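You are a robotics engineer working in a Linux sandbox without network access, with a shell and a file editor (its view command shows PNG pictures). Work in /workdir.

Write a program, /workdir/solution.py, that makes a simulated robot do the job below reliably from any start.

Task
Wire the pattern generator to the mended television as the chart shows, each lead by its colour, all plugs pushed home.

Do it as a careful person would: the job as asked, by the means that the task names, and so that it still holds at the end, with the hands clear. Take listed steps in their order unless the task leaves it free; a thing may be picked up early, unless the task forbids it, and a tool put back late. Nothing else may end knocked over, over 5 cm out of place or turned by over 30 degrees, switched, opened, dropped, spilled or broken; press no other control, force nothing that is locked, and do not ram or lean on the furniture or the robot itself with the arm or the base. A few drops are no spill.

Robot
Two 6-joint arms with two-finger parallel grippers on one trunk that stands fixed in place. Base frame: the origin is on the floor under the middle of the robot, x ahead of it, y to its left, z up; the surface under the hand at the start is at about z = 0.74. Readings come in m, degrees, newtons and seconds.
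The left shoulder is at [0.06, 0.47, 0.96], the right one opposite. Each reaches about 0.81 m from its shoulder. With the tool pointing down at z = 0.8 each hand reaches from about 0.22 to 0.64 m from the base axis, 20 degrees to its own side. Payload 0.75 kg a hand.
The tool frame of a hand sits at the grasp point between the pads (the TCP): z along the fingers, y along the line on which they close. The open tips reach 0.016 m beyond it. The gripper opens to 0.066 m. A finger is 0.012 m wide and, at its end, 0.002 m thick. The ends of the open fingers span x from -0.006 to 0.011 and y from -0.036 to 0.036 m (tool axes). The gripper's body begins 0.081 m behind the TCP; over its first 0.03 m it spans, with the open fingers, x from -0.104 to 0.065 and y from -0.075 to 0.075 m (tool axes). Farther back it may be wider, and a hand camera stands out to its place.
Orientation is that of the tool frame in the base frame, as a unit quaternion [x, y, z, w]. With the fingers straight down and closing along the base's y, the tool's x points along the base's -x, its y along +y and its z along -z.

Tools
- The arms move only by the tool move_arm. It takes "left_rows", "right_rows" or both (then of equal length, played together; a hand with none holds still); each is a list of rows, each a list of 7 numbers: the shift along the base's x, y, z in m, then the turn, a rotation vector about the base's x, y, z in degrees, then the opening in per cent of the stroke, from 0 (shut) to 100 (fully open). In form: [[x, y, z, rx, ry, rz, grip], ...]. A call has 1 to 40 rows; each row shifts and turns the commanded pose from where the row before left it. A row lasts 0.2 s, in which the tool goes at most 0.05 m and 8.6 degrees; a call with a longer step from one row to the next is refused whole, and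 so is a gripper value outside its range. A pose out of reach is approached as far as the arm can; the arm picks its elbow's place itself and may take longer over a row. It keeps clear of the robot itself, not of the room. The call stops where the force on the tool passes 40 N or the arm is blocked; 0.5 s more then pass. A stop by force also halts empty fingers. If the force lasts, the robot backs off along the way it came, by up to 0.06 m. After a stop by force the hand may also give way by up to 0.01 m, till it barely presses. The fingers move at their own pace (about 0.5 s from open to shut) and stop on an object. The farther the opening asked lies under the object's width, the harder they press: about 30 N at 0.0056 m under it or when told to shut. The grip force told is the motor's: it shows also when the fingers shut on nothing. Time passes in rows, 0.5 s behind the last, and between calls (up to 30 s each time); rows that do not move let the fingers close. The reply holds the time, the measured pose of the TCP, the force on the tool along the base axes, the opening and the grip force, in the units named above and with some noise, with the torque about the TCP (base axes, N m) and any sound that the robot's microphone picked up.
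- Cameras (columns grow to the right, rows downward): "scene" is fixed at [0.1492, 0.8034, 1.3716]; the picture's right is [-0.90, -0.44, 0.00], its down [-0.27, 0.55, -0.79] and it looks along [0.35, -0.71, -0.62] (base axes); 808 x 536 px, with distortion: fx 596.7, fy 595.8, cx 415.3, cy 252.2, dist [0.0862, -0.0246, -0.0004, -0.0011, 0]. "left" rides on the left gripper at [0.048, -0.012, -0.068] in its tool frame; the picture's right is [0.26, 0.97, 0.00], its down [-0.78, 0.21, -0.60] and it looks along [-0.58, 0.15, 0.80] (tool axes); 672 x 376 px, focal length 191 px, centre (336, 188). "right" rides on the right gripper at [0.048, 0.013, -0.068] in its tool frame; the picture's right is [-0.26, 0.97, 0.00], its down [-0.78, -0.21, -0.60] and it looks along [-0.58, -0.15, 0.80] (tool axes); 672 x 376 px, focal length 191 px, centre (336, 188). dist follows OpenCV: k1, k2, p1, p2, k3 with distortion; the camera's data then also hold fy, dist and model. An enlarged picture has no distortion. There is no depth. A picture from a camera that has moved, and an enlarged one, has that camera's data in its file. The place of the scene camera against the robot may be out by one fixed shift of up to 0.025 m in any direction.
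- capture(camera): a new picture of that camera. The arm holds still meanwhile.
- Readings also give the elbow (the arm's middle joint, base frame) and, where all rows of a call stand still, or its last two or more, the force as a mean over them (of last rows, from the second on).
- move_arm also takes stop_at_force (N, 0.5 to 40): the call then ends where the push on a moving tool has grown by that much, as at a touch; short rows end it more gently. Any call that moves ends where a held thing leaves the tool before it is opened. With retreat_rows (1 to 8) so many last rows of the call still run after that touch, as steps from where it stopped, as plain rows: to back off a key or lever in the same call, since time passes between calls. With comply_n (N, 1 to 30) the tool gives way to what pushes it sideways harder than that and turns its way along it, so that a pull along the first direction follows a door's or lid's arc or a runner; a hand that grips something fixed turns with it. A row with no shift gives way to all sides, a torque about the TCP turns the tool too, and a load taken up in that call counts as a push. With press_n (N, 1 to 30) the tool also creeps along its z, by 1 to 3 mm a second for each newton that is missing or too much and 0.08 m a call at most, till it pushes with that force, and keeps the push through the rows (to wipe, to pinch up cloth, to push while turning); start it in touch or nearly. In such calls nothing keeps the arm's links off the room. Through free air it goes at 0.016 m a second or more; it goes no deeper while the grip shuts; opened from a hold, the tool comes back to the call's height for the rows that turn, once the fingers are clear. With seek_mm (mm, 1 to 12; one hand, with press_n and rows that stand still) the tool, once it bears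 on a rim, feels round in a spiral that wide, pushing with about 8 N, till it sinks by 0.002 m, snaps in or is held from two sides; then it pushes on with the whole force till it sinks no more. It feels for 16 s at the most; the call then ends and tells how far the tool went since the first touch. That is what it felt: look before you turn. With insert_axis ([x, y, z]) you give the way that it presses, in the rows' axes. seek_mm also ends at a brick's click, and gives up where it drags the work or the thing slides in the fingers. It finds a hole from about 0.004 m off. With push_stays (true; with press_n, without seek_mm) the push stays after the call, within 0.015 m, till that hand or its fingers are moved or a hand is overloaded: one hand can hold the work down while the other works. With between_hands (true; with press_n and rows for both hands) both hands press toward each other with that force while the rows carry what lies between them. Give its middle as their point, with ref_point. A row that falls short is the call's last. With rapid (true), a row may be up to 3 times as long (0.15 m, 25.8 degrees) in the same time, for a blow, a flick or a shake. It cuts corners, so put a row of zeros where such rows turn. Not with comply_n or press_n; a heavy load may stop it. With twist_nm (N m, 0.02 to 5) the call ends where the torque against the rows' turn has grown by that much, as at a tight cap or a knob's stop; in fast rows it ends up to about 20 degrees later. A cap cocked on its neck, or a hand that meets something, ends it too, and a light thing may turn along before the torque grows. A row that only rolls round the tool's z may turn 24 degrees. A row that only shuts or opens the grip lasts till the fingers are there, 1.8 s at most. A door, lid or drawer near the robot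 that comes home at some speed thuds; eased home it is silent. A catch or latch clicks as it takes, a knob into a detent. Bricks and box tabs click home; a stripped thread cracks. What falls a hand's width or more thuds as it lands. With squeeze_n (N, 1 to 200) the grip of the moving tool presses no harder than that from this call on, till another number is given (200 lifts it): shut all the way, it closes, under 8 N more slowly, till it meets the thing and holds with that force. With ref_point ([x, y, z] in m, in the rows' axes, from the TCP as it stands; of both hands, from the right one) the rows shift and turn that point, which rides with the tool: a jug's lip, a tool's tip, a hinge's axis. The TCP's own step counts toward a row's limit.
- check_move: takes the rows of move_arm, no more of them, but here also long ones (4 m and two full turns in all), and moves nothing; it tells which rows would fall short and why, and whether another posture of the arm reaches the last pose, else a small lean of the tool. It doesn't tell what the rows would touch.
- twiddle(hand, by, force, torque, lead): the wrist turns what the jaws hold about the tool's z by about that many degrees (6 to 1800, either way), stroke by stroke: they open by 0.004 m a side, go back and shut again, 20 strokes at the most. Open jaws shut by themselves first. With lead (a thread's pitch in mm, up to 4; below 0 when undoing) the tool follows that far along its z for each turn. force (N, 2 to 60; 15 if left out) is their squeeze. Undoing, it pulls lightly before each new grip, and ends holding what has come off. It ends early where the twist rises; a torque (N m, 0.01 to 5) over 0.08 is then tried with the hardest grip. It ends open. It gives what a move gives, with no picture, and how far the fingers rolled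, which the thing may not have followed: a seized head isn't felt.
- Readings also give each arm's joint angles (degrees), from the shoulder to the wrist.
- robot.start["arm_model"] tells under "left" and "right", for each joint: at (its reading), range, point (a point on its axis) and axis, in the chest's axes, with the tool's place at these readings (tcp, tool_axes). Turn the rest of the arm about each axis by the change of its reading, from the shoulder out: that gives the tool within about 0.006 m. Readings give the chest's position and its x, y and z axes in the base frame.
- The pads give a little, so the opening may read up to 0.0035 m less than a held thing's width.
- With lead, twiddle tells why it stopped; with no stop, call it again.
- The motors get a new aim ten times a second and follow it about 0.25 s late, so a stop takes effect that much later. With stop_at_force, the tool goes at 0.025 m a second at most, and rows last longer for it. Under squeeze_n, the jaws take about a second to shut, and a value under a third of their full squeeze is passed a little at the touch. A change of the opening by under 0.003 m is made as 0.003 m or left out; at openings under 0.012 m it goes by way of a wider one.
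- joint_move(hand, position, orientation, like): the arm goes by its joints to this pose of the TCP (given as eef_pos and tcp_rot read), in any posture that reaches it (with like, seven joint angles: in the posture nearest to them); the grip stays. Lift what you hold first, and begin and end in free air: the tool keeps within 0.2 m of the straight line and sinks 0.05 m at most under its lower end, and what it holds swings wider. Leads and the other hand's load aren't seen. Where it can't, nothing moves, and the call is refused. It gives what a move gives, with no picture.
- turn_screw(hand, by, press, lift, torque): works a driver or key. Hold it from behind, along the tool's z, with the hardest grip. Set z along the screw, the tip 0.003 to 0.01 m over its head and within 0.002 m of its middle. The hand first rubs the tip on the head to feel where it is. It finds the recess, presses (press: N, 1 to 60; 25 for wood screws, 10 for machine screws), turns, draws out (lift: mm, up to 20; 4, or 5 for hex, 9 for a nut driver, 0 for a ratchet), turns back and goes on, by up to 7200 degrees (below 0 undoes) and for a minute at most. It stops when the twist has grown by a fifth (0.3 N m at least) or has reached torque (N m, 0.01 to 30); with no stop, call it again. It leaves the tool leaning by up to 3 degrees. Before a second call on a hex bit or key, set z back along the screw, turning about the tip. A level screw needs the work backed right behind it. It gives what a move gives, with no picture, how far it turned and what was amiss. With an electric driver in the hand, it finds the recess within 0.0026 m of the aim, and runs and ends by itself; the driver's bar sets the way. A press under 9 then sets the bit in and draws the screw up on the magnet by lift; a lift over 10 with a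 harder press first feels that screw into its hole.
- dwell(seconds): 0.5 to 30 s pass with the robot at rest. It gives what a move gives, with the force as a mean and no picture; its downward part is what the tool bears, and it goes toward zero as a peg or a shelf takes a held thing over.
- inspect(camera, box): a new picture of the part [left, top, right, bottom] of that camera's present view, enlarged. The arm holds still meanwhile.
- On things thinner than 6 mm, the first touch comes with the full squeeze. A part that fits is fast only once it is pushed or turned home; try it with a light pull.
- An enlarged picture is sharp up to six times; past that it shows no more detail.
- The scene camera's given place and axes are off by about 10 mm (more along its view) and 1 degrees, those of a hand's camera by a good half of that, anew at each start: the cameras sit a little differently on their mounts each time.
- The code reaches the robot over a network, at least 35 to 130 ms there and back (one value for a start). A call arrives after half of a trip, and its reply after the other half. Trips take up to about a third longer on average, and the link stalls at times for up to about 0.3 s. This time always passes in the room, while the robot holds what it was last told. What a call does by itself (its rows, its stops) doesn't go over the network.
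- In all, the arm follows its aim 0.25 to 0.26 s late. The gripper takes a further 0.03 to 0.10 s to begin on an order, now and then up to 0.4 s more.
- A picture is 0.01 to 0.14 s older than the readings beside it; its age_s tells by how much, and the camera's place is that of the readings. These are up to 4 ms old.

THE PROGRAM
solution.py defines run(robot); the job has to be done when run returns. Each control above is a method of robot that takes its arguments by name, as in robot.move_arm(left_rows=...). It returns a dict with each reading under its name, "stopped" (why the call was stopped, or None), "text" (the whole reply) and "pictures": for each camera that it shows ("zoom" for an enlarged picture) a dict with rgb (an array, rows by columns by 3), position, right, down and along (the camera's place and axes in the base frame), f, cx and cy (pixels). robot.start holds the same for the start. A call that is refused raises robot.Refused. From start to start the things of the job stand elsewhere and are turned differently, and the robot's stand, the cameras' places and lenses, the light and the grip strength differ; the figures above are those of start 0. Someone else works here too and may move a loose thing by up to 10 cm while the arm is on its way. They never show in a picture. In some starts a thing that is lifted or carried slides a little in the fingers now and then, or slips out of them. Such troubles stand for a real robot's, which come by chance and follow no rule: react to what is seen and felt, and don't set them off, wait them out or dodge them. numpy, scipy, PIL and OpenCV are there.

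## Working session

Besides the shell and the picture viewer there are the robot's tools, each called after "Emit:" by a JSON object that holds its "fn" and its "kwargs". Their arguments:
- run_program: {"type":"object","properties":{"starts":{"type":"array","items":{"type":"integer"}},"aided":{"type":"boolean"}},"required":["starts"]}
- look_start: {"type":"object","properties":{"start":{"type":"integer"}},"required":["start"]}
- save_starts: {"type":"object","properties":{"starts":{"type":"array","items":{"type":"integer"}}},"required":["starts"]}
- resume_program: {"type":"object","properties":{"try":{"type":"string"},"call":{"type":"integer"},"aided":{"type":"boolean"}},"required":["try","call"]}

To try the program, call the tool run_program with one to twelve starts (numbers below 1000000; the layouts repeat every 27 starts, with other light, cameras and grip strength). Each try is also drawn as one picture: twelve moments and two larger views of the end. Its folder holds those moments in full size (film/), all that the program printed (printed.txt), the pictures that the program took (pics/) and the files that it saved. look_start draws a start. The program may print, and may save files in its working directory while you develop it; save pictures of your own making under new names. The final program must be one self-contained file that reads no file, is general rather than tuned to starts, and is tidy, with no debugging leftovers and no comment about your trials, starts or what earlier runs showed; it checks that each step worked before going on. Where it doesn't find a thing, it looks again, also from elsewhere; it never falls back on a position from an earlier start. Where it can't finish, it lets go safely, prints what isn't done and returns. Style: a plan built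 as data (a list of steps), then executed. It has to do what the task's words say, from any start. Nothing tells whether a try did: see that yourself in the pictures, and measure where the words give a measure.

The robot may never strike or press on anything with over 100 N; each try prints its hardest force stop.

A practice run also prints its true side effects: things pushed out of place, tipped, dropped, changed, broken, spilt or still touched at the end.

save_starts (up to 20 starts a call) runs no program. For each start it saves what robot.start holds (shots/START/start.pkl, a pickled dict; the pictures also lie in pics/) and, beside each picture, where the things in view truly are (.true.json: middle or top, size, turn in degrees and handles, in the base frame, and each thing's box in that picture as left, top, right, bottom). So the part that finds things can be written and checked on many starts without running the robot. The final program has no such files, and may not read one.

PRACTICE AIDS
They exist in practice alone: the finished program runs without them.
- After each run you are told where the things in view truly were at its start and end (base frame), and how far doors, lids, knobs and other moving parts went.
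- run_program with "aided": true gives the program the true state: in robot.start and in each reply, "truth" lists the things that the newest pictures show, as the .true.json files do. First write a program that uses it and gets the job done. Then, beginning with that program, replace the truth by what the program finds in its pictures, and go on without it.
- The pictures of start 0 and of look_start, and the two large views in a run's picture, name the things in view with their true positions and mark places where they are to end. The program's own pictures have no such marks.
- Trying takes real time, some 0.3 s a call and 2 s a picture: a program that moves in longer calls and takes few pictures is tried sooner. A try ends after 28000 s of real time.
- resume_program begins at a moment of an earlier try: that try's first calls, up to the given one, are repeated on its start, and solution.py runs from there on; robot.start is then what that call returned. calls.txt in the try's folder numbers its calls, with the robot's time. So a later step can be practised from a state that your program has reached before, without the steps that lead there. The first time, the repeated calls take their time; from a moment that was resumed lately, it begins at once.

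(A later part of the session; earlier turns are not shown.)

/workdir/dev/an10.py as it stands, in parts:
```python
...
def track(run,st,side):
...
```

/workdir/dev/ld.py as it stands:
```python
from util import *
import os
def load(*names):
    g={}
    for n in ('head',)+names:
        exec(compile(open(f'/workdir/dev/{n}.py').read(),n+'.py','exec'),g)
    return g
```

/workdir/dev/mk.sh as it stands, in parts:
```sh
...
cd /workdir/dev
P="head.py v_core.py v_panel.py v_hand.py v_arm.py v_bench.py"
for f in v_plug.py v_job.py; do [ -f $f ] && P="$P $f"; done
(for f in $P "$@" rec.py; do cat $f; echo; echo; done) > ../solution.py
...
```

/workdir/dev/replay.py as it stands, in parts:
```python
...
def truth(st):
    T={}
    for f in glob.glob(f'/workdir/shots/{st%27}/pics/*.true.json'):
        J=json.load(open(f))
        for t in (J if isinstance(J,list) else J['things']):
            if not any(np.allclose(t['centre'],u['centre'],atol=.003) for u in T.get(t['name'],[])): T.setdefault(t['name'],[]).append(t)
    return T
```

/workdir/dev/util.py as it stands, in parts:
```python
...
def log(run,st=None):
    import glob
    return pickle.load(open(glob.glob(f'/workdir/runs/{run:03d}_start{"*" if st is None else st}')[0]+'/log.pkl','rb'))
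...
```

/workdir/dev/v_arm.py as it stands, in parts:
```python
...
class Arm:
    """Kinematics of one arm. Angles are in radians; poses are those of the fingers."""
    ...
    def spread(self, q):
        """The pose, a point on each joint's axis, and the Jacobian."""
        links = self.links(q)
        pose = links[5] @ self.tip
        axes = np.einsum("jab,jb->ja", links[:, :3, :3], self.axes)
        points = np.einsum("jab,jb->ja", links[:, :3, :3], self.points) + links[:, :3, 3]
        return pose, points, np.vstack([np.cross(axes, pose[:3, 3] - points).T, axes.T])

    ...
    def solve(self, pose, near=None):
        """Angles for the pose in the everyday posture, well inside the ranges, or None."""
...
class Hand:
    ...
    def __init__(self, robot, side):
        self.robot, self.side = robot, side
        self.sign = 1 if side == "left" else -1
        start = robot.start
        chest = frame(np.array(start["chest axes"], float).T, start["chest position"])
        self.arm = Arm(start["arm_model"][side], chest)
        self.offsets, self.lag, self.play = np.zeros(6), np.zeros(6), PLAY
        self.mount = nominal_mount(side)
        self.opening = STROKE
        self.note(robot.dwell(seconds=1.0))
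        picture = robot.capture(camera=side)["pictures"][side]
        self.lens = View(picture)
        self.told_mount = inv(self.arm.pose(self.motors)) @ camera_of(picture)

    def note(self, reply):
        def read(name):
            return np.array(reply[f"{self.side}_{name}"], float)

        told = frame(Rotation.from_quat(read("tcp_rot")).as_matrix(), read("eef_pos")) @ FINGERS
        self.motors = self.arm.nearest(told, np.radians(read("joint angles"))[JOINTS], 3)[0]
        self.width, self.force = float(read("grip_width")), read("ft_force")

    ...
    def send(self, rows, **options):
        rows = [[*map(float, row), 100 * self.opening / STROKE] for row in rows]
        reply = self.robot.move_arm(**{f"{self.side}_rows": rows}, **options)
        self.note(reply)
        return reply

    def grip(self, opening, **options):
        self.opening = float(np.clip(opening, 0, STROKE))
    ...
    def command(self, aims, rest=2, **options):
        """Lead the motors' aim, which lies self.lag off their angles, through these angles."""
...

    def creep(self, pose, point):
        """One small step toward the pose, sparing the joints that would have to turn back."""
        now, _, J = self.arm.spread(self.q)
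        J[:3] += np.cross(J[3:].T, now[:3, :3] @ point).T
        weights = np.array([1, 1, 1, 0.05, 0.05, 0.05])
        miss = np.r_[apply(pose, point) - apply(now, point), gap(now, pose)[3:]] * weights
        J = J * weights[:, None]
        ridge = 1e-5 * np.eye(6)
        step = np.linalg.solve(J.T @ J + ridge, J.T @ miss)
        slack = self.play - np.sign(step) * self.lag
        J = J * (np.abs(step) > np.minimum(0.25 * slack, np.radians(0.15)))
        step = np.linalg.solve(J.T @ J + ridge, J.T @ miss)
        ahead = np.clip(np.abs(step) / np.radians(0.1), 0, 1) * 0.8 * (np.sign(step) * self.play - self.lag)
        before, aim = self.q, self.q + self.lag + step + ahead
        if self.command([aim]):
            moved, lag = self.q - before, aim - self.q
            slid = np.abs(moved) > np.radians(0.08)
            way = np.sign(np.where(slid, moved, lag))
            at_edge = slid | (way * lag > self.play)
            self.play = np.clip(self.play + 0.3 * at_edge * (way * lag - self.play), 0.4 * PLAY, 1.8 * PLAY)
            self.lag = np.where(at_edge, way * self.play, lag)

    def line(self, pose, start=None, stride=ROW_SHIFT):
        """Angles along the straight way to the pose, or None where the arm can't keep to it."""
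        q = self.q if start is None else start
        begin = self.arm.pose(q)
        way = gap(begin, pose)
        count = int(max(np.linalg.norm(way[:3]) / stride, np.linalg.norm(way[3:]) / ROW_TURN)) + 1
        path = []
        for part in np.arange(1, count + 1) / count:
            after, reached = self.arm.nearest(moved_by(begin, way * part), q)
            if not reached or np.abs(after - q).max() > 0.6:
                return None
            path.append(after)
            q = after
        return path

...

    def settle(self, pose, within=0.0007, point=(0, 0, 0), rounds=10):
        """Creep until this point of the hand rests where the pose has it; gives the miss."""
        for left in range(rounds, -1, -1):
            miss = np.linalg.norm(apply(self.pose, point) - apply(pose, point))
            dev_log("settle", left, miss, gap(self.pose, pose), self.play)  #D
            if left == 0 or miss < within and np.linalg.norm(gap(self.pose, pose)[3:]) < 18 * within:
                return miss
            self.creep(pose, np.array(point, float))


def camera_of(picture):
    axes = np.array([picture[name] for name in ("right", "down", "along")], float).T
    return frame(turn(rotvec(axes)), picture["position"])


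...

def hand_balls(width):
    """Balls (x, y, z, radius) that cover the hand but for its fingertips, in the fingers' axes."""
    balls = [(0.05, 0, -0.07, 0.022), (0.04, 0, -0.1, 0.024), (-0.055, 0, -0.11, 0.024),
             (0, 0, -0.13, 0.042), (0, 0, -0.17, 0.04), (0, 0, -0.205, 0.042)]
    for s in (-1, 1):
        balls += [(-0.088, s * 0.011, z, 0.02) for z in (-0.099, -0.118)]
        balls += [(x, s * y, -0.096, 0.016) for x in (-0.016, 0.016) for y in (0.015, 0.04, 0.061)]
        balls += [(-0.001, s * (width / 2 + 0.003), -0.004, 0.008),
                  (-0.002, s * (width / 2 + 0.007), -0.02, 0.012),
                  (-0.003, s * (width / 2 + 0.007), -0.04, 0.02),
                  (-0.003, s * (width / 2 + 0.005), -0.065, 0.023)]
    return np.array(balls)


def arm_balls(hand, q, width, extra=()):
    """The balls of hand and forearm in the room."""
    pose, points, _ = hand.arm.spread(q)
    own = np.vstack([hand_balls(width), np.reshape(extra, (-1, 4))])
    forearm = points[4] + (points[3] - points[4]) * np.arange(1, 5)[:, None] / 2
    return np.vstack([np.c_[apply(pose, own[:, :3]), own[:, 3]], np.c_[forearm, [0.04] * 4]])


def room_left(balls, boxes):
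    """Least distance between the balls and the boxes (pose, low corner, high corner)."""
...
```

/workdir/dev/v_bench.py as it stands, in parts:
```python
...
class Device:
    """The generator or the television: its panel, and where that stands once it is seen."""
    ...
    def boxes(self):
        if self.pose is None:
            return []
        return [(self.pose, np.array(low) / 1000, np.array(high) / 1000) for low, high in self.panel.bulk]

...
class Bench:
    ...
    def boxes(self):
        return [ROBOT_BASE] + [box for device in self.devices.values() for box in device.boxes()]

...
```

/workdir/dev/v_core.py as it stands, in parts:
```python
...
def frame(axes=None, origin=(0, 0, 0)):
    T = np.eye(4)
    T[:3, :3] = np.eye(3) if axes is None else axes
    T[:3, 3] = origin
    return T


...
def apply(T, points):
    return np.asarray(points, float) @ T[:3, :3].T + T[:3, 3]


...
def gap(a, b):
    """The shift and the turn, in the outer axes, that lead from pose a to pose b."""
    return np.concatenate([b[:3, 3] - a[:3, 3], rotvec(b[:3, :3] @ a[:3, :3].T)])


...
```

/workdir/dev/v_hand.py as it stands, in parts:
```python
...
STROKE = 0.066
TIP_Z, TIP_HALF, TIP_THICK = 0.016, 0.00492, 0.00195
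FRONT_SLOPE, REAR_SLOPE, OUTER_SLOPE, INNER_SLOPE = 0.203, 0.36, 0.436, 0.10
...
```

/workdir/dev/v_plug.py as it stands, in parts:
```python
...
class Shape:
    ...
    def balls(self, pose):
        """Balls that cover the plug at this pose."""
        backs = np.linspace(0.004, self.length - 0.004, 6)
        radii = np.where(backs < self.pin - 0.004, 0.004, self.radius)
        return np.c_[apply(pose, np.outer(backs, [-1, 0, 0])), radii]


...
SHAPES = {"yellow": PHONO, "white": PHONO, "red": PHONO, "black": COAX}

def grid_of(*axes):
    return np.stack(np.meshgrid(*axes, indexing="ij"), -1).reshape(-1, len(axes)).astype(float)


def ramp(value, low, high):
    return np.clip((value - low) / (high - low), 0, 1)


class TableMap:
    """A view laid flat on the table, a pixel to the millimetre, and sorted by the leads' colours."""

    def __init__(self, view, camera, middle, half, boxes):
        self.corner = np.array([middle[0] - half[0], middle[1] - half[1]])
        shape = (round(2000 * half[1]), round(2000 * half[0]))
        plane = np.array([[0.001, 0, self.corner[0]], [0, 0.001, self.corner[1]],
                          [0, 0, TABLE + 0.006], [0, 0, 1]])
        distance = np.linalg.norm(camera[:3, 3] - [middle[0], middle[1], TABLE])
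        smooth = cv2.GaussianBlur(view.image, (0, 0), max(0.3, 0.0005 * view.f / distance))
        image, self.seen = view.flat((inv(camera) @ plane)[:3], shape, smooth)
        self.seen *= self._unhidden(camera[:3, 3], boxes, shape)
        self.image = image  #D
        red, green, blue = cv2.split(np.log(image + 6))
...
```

View /tmp/o.png

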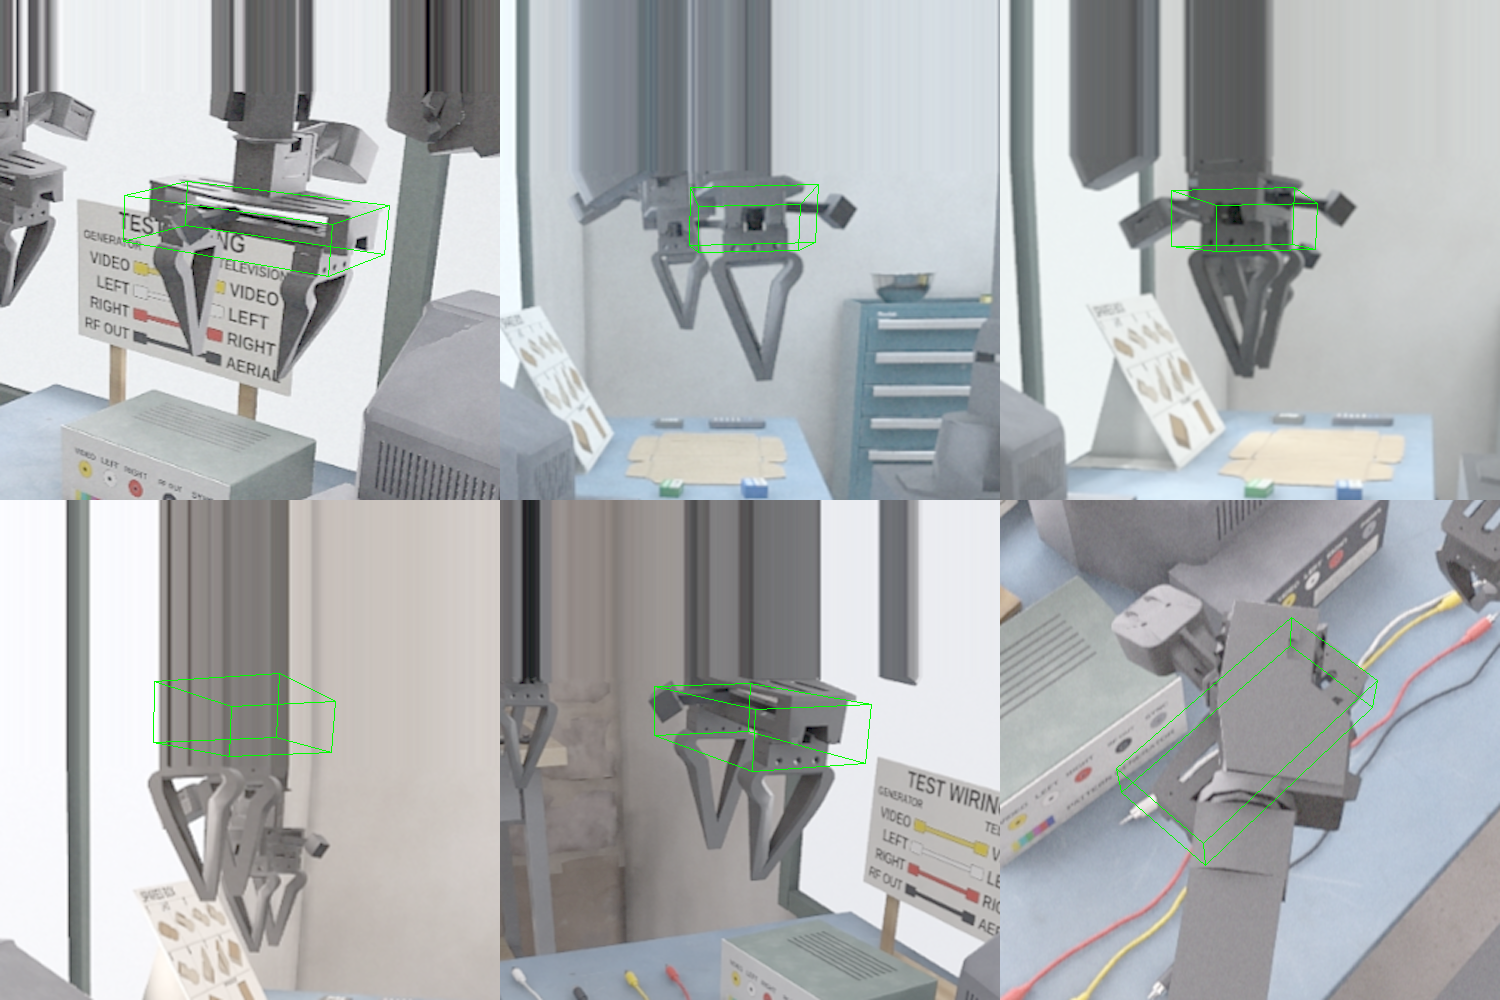

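```bash
cd /workdir/dev; python - <<'E'
from an10 import *
np.set_printoptions(precision=2,linewidth=220)
for run,st in((9,0),(9,1),(9,3),(9,12),(9,13),(9,18)):
  for side in('left','right'):
    S=[v for k,v in log(run,st) if k=='start'][0]
    arm=Arm(S['arm_model'][side],frame(np.array(S['chest axes'],float).T,S['chest position']))
    o=track(run,st,side); X=[];Y=[];Dn=[];TT=[]
    for a,b in zip(o,o[1:]):
        if b[2]<5 or b[8]['stopped']: continue
        q=np.radians(b[5]); P,_,J=arm.spread(q)
        def tau(off): return (J[:3]+np.cross(J[3:].T,P[:3,:3]@off).T)[2]
        X.append([tau(np.array([0,0,-.1])),tau(np.array([-1,0,0]))-tau(np.zeros(3))]);Y.append(b[6]-b[5]);Dn.append(np.sign(b[5]-a[5]))
        TT.append(J.T@np.r_[b[8][side+'_ft_force'],b[8][side+'_ft_torque']])
    X=np.array(X);Y=np.array(Y);Dn=np.array(Dn);TT=np.array(TT);out=[]
    for j in (1,2,3,4):
        A=np.c_[X[:,0,j],Dn[:,j],np.ones(len(Y))]
        c=np.linalg.lstsq(A,Y[:,j],rcond=None)[0]
        out.append('%d: %5.1f %5.2f %5.2f r%.2f'%(j,*c,(A@c-Y[:,j]).std()))
    k=[np.polyfit(Y[:,j],TT[:,j],1)[0] for j in range(6)]
    print(st,side[0],len(Y),' | '.join(out),np.array(k))
E
```

```text
0 l 15 1:   5.5  0.72  1.45 r0.56 | 2: -16.5  0.11 -3.17 r1.02 | 3:  28.1  0.75 -0.49 r0.91 | 4:  30.2  0.20 -1.93 r0.50 [-0.03 -0.24 -0.14  0.01 -0.01  0.02]
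0 r 16 1:   5.5  0.66  1.57 r0.57 | 2: -22.0  0.30 -4.46 r0.93 | 3:  30.7  0.62 -0.36 r0.81 | 4:  34.7  0.01 -2.65 r0.44 [ 0.05 -0.56  0.04 -0.07 -0.44  0.01]
1 l 14 1:   8.9  0.69  2.66 r1.22 | 2: -70.0  0.24 -17.74 r1.82 | 3:   1.9  1.28 -1.76 r2.12 | 4:  65.7  0.30 -2.90 r0.79 [ 0.07 -0.04  0.02  0.01 -0.15  0.01]
1 r 16 1:   2.3  0.71  0.60 r0.36 | 2:  -8.4  0.51 -1.26 r0.19 | 3:  33.4  1.22 -0.84 r1.72 | 4:  35.2  0.07 -2.13 r0.64 [ 0.23 -0.44 -2.7   0.03  0.25  0.01]
3 l 15 1:   5.7  0.87  1.54 r0.47 | 2:  -7.1  0.44 -0.58 r0.80 | 3:  11.2  0.73 -0.98 r1.01 | 4:  29.0  0.14 -2.08 r0.35 [-1.37  0.04 -1.14 -0.01  0.47  0.01]
3 r 16 1:   4.7  0.65  1.20 r0.38 | 2: -11.8  0.27 -1.76 r0.52 | 3:  28.8  0.80 -0.41 r0.97 | 4:  25.8  0.10 -2.37 r0.32 [-0.11 -0.32 -1.09 -0.04  0.14  0.02]
12 l 15 1:   5.1  0.79  1.35 r0.71 | 2: -33.5  0.66 -8.14 r0.87 | 3:   9.3  0.85 -1.19 r1.47 | 4:  38.7  0.04 -2.31 r0.49 [ 0.15 -0.1  -0.17 -0.01 -0.33  0.01]
12 r 16 1:   3.9  0.85  1.15 r0.36 | 2:  -6.6  0.63 -1.22 r0.33 | 3:  30.7  0.48  0.05 r0.62 | 4:  21.9  0.30 -1.57 r0.40 [-0.54  0.05 -2.35 -0.12  1.15  0.02]
13 l 15 1:   2.3  0.45  0.20 r0.38 | 2:  -5.8  0.22  0.05 r0.52 | 3:  15.3  0.60 -0.82 r0.98 | 4:  28.1  0.21 -2.59 r0.38 [-2.54  0.07 -1.25 -0.    0.62  0.02]
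13 r 18 1:   3.3  0.59  1.11 r0.55 | 2: -10.0  0.44 -1.75 r0.65 | 3:  41.5  1.02 -0.34 r1.43 | 4:  29.3 -0.27 -1.73 r0.87 [-0.02  0.17 -1.18 -0.02  0.06  0.02]
18 l 15 1:  10.1  1.49  3.38 r0.72 | 2: -18.9 -0.18 -3.31 r1.83 | 3:   5.7  0.58 -1.27 r1.34 | 4:  35.3 -0.20 -2.59 r0.53 [ 0.88 -0.23 -0.29 -0.06  0.38  0.01]
18 r 18 1:   3.4  0.51  0.86 r0.46 | 2:  -3.0  0.18  0.21 r0.65 | 3:  51.8  0.44  0.62 r1.04 | 4:  12.8  0.38 -1.88 r0.94 [ 0.4  -0.25 -0.42  0.   -0.65  0.01]
```

```bash
cd /workdir/dev; cat > lay.py <<'E'
from ld import *
from replay import truth
def layout(g,s):
    T=truth(s); out={}
    for n,key,half in(('pattern generator','generator',.076),('mended television','television',.136)):
        if n in T:
            t=T[n][0]; hd=t['yaw']+90; c=np.array(t['centre'][:2])-half*np.array([np.cos(np.radians(hd)),np.sin(np.radians(hd))])
            out[key]=g['standing'](c[0],c[1],hd)
    plugs=[]
    for c in('yellow','white','red','black'):
        ps=sorted(T[c+' plug'],key=lambda t:-t['centre'][1]); sh=g['SHAPES'][c]
        for t,sg in zip(ps,(1,-1)):
            hd=(t['yaw']+90)%180
            if sg<0: hd-=180
            plugs.append((c,sg,g['frame'](g['rot']('z',hd),t['centre'])@g['frame'](origin=(sh.length/2,0,0))))
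    return out,plugs
if __name__=='__main__':
    g=load('v_core','v_panel','v_hand','v_arm','v_bench','v_plug'); globals().update(g)
    for s in range(27):
        D,P=layout(g,s); bx=[]
        for k,p in D.items():
            d=Device(k,'left'); d.pose=p; bx+=d.boxes()
        print(s,len(D),' '.join('%s%+d:%d/%d'%(c[0],sg,1e3*room_left(SHAPES[c].balls(p)[2:5],bx),1e3*room_left(SHAPES[c].balls(p),bx)) for c,sg,p in P if room_left(SHAPES[c].balls(p),bx)<.075))
E
python lay.py
```

```text
0 2 r+1:72/65 r-1:74/71
1 2 r+1:35/34
2 2 r+1:65/62 r-1:61/60
3 2 r+1:39/38 r-1:83/74 b-1:26/23
4 2 y-1:78/70 r+1:65/65 b+1:33/31
5 2 y+1:48/44 r-1:58/57
6 2 y-1:35/31 r+1:40/34 r-1:62/62
7 2 y+1:51/50
8 1 r+1:77/74
9 2 r-1:70/69
10 2 r+1:28/28 b+1:17/16
11 2 y-1:70/70
12 1 y+1:31/25 r+1:69/66
13 2 w+1:32/32
14 2 
15 2 b+1:16/16
16 2 y-1:74/73
17 2 y+1:61/56 r+1:56/54
18 1 y+1:75/74
19 2 y-1:50/38 r-1:50/43 b+1:72/72
20 2 r-1:53/51
21 1 y+1:65/57
22 2 y+1:47/42 r+1:75/72 r-1:62/56
23 2 r+1:51/50 r-1:60/54
24 2 
25 2 r-1:32/30
26 2 r-1:66/58 b-1:44/37
```

```bash
cd /workdir/dev; python - <<'E'
s=open('v_arm.py').read()
a=s.index('    def creep('); b=s.index('    def line(')
s=s[:a]+'''    def creep(self, pose, point, axis):
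        """One small step of this point of the hand toward where the pose has it.

        A miss along the axis counts least, and the heavy joints are spared a turn back.
        """
        now, _, J = self.arm.spread(self.q)
        J[:3] += np.cross(J[3:].T, now[:3, :3] @ point).T
        weights = np.diag([1, 1, 1, 0.03, 0.03, 0.03])
        weights[:3, :3] -= 0.7 * np.outer(axis, axis)
        miss = weights @ np.r_[apply(pose, point) - apply(now, point), 0.7 * gap(now, pose)[3:]]
        choices = []
        for held in ([], [1], [2], [1, 2]):
            moving = weights @ J
            moving[:, held] = 0
            step = np.linalg.solve(moving.T @ moving + np.diag([1, 1, 1, 8, 8, 2]) * 1e-4, moving.T @ miss)
            slack = (self.play - np.sign(step) * self.lag) * (step != 0) * np.linalg.norm(J[:3], axis=0)
            choices.append((np.sum((moving @ step - miss) ** 2) + np.sum((0.2 * slack[1:3]) ** 2), step))
        step = min(choices, key=lambda choice: choice[0])[1]
        lag = self.lag + np.clip(np.abs(step) / np.radians(0.15), 0, 1) * (np.sign(step) * self.play - self.lag)
        if not self.command([self.q + step + lag], rest=1):
            return False
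        self.lag = lag
        return True

'''+s[b:]
a=s.index('    def settle('); b=s.index('def camera_of')
s=s[:a].rstrip()+'\n\n\n'+s[b:]
a=s.index('def hand_balls'); b=s.index('def arm_balls')
s=s[:a]+'''def grid_of(*axes):
    return np.stack(np.meshgrid(*axes, indexing="ij"), -1).reshape(-1, len(axes)).astype(float)


BODY_BALLS = np.vstack([
    [(0.05, 0, -0.07, 0.022), (0.04, 0, -0.1, 0.024), (-0.055, 0, -0.11, 0.024),
     (0, 0, -0.13, 0.042), (0, 0, -0.17, 0.04), (0, 0, -0.205, 0.042)],
    grid_of([-0.088], [-0.011, 0.011], [-0.099, -0.118], [0.022]),
    grid_of([-0.03, 0.03], np.linspace(-0.072, 0.072, 7), [-0.085, -0.114], [0.005]),
    grid_of([0], [-0.072, -0.045, 0.045, 0.072], [-0.085, -0.114], [0.005])])


def hand_balls(width):
    """Balls (x, y, z, radius) on the hand's outer edges, in the fingers' axes; its body's first."""
    back, s, edge = grid_of([0.002, 0.012, 0.024, 0.038, 0.053, 0.075], [-1, 1], [-1, 1]).T
    x = edge * (TIP_HALF + np.where(edge > 0, FRONT_SLOPE, REAR_SLOPE) * back - 0.002)
    y = s * (width / 2 + OUTER_SLOPE * np.minimum(back, 0.056))
    return np.vstack([BODY_BALLS, np.c_[x, y, TIP_Z - back, np.full(len(x), 0.0025)]])


'''+s[b:]
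s=s.replace('''        self.opening = STROKE
        self.note(robot.dwell''','''        self.opening, self.heard = STROKE, ""
        self.note(robot.dwell''')
s=s.replace('''        self.note(reply)
        return reply
''','''        self.note(reply)
        self.heard += str(reply.get("heard") or "")
        return reply
''')
open('v_arm.py','w').write(s)
s=open('v_plug.py').read()
a=s.index('def grid_of'); b=s.index('def ramp')
s=s[:a]+s[b:]
open('v_plug.py','w').write(s)
E
python - <<'E'
import sys; sys.path.insert(0,'/workdir/dev')
from util import *
L=log(10,0)
for k,v in L:
    if k=='call' and v[0]==83: print({a:b for a,b in v[3].items() if a in('heard','left_mean force','the left tool went since the first touch','left_ft_force','left_finger_force')})
print([v for k,v in L if k=='note' and v[0]=='match'][-14:])
E
```

```text
{'left_ft_force': [-3.1, 3.4, 2.4], 'left_mean force': [-15.52, 4.62, 1.38], 'left_finger_force': 29.8, 'the left tool went since the first touch': [0.0137, 0.0053, -0.0022], 'heard': 'snap'}
[('match', 'generator', 'close', 0.8837274312973022, [np.float64(0.992831541218638), np.float64(0.992831541218638)]), ('match', 'generator', 'close', 0.8354525566101074, [np.float64(0.9620689655172414), np.float64(0.9620689655172414)]), ('match', 'generator', 'close', 0.5043161511421204, [np.float64(0.9243986254295533), np.float64(0.9243986254295533)]), ('match', 'generator', 'close', 0.6407419443130493, [np.float64(0.9172185430463576), np.float64(0.9172185430463576)]), ('match', 'generator', 'close', 0.601902961730957, [np.float64(0.9606986899563319), np.float64(0.9606986899563319)]), ('match', 'generator', 'close', 0.6249183416366577, [np.float64(0.9507042253521126), np.float64(0.9507042253521126)]), ('match', 'generator', 'close', 0.6376618146896362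, [np.float64(0.9421768707482994), np.float64(0.9421768707482994)]), ('match', 'generator', 'close', 0.03116181306540966, []), ('match', 'generator', 'close', 0.3571453094482422, [np.float64(0.8278145695364238), np.float64(0.8377483443708609)]), ('match', 'television', 'close', 0.37250107526779175, [np.float64(0.565068493150685), np.float64(0.5593607305936074)]), ('match', 'television', 'close', 0.8258681297302246, [np.float64(0.9958677685950413), np.float64(0.9917355371900827)]), ('match', 'television', 'close', 0.8284571766853333, [np.float64(0.9819494584837545), np.float64(0.9855595667870036)]), ('match', 'television', 'close', 0.7848416566848755, [np.float64(0.9857651245551602), np.float64(0.9822064056939501)]), ('match', 'television', 'close', 0.5539710521697998, [np.float64(0.9748201438848921), np.float64(0.9748201438848921)])]
```

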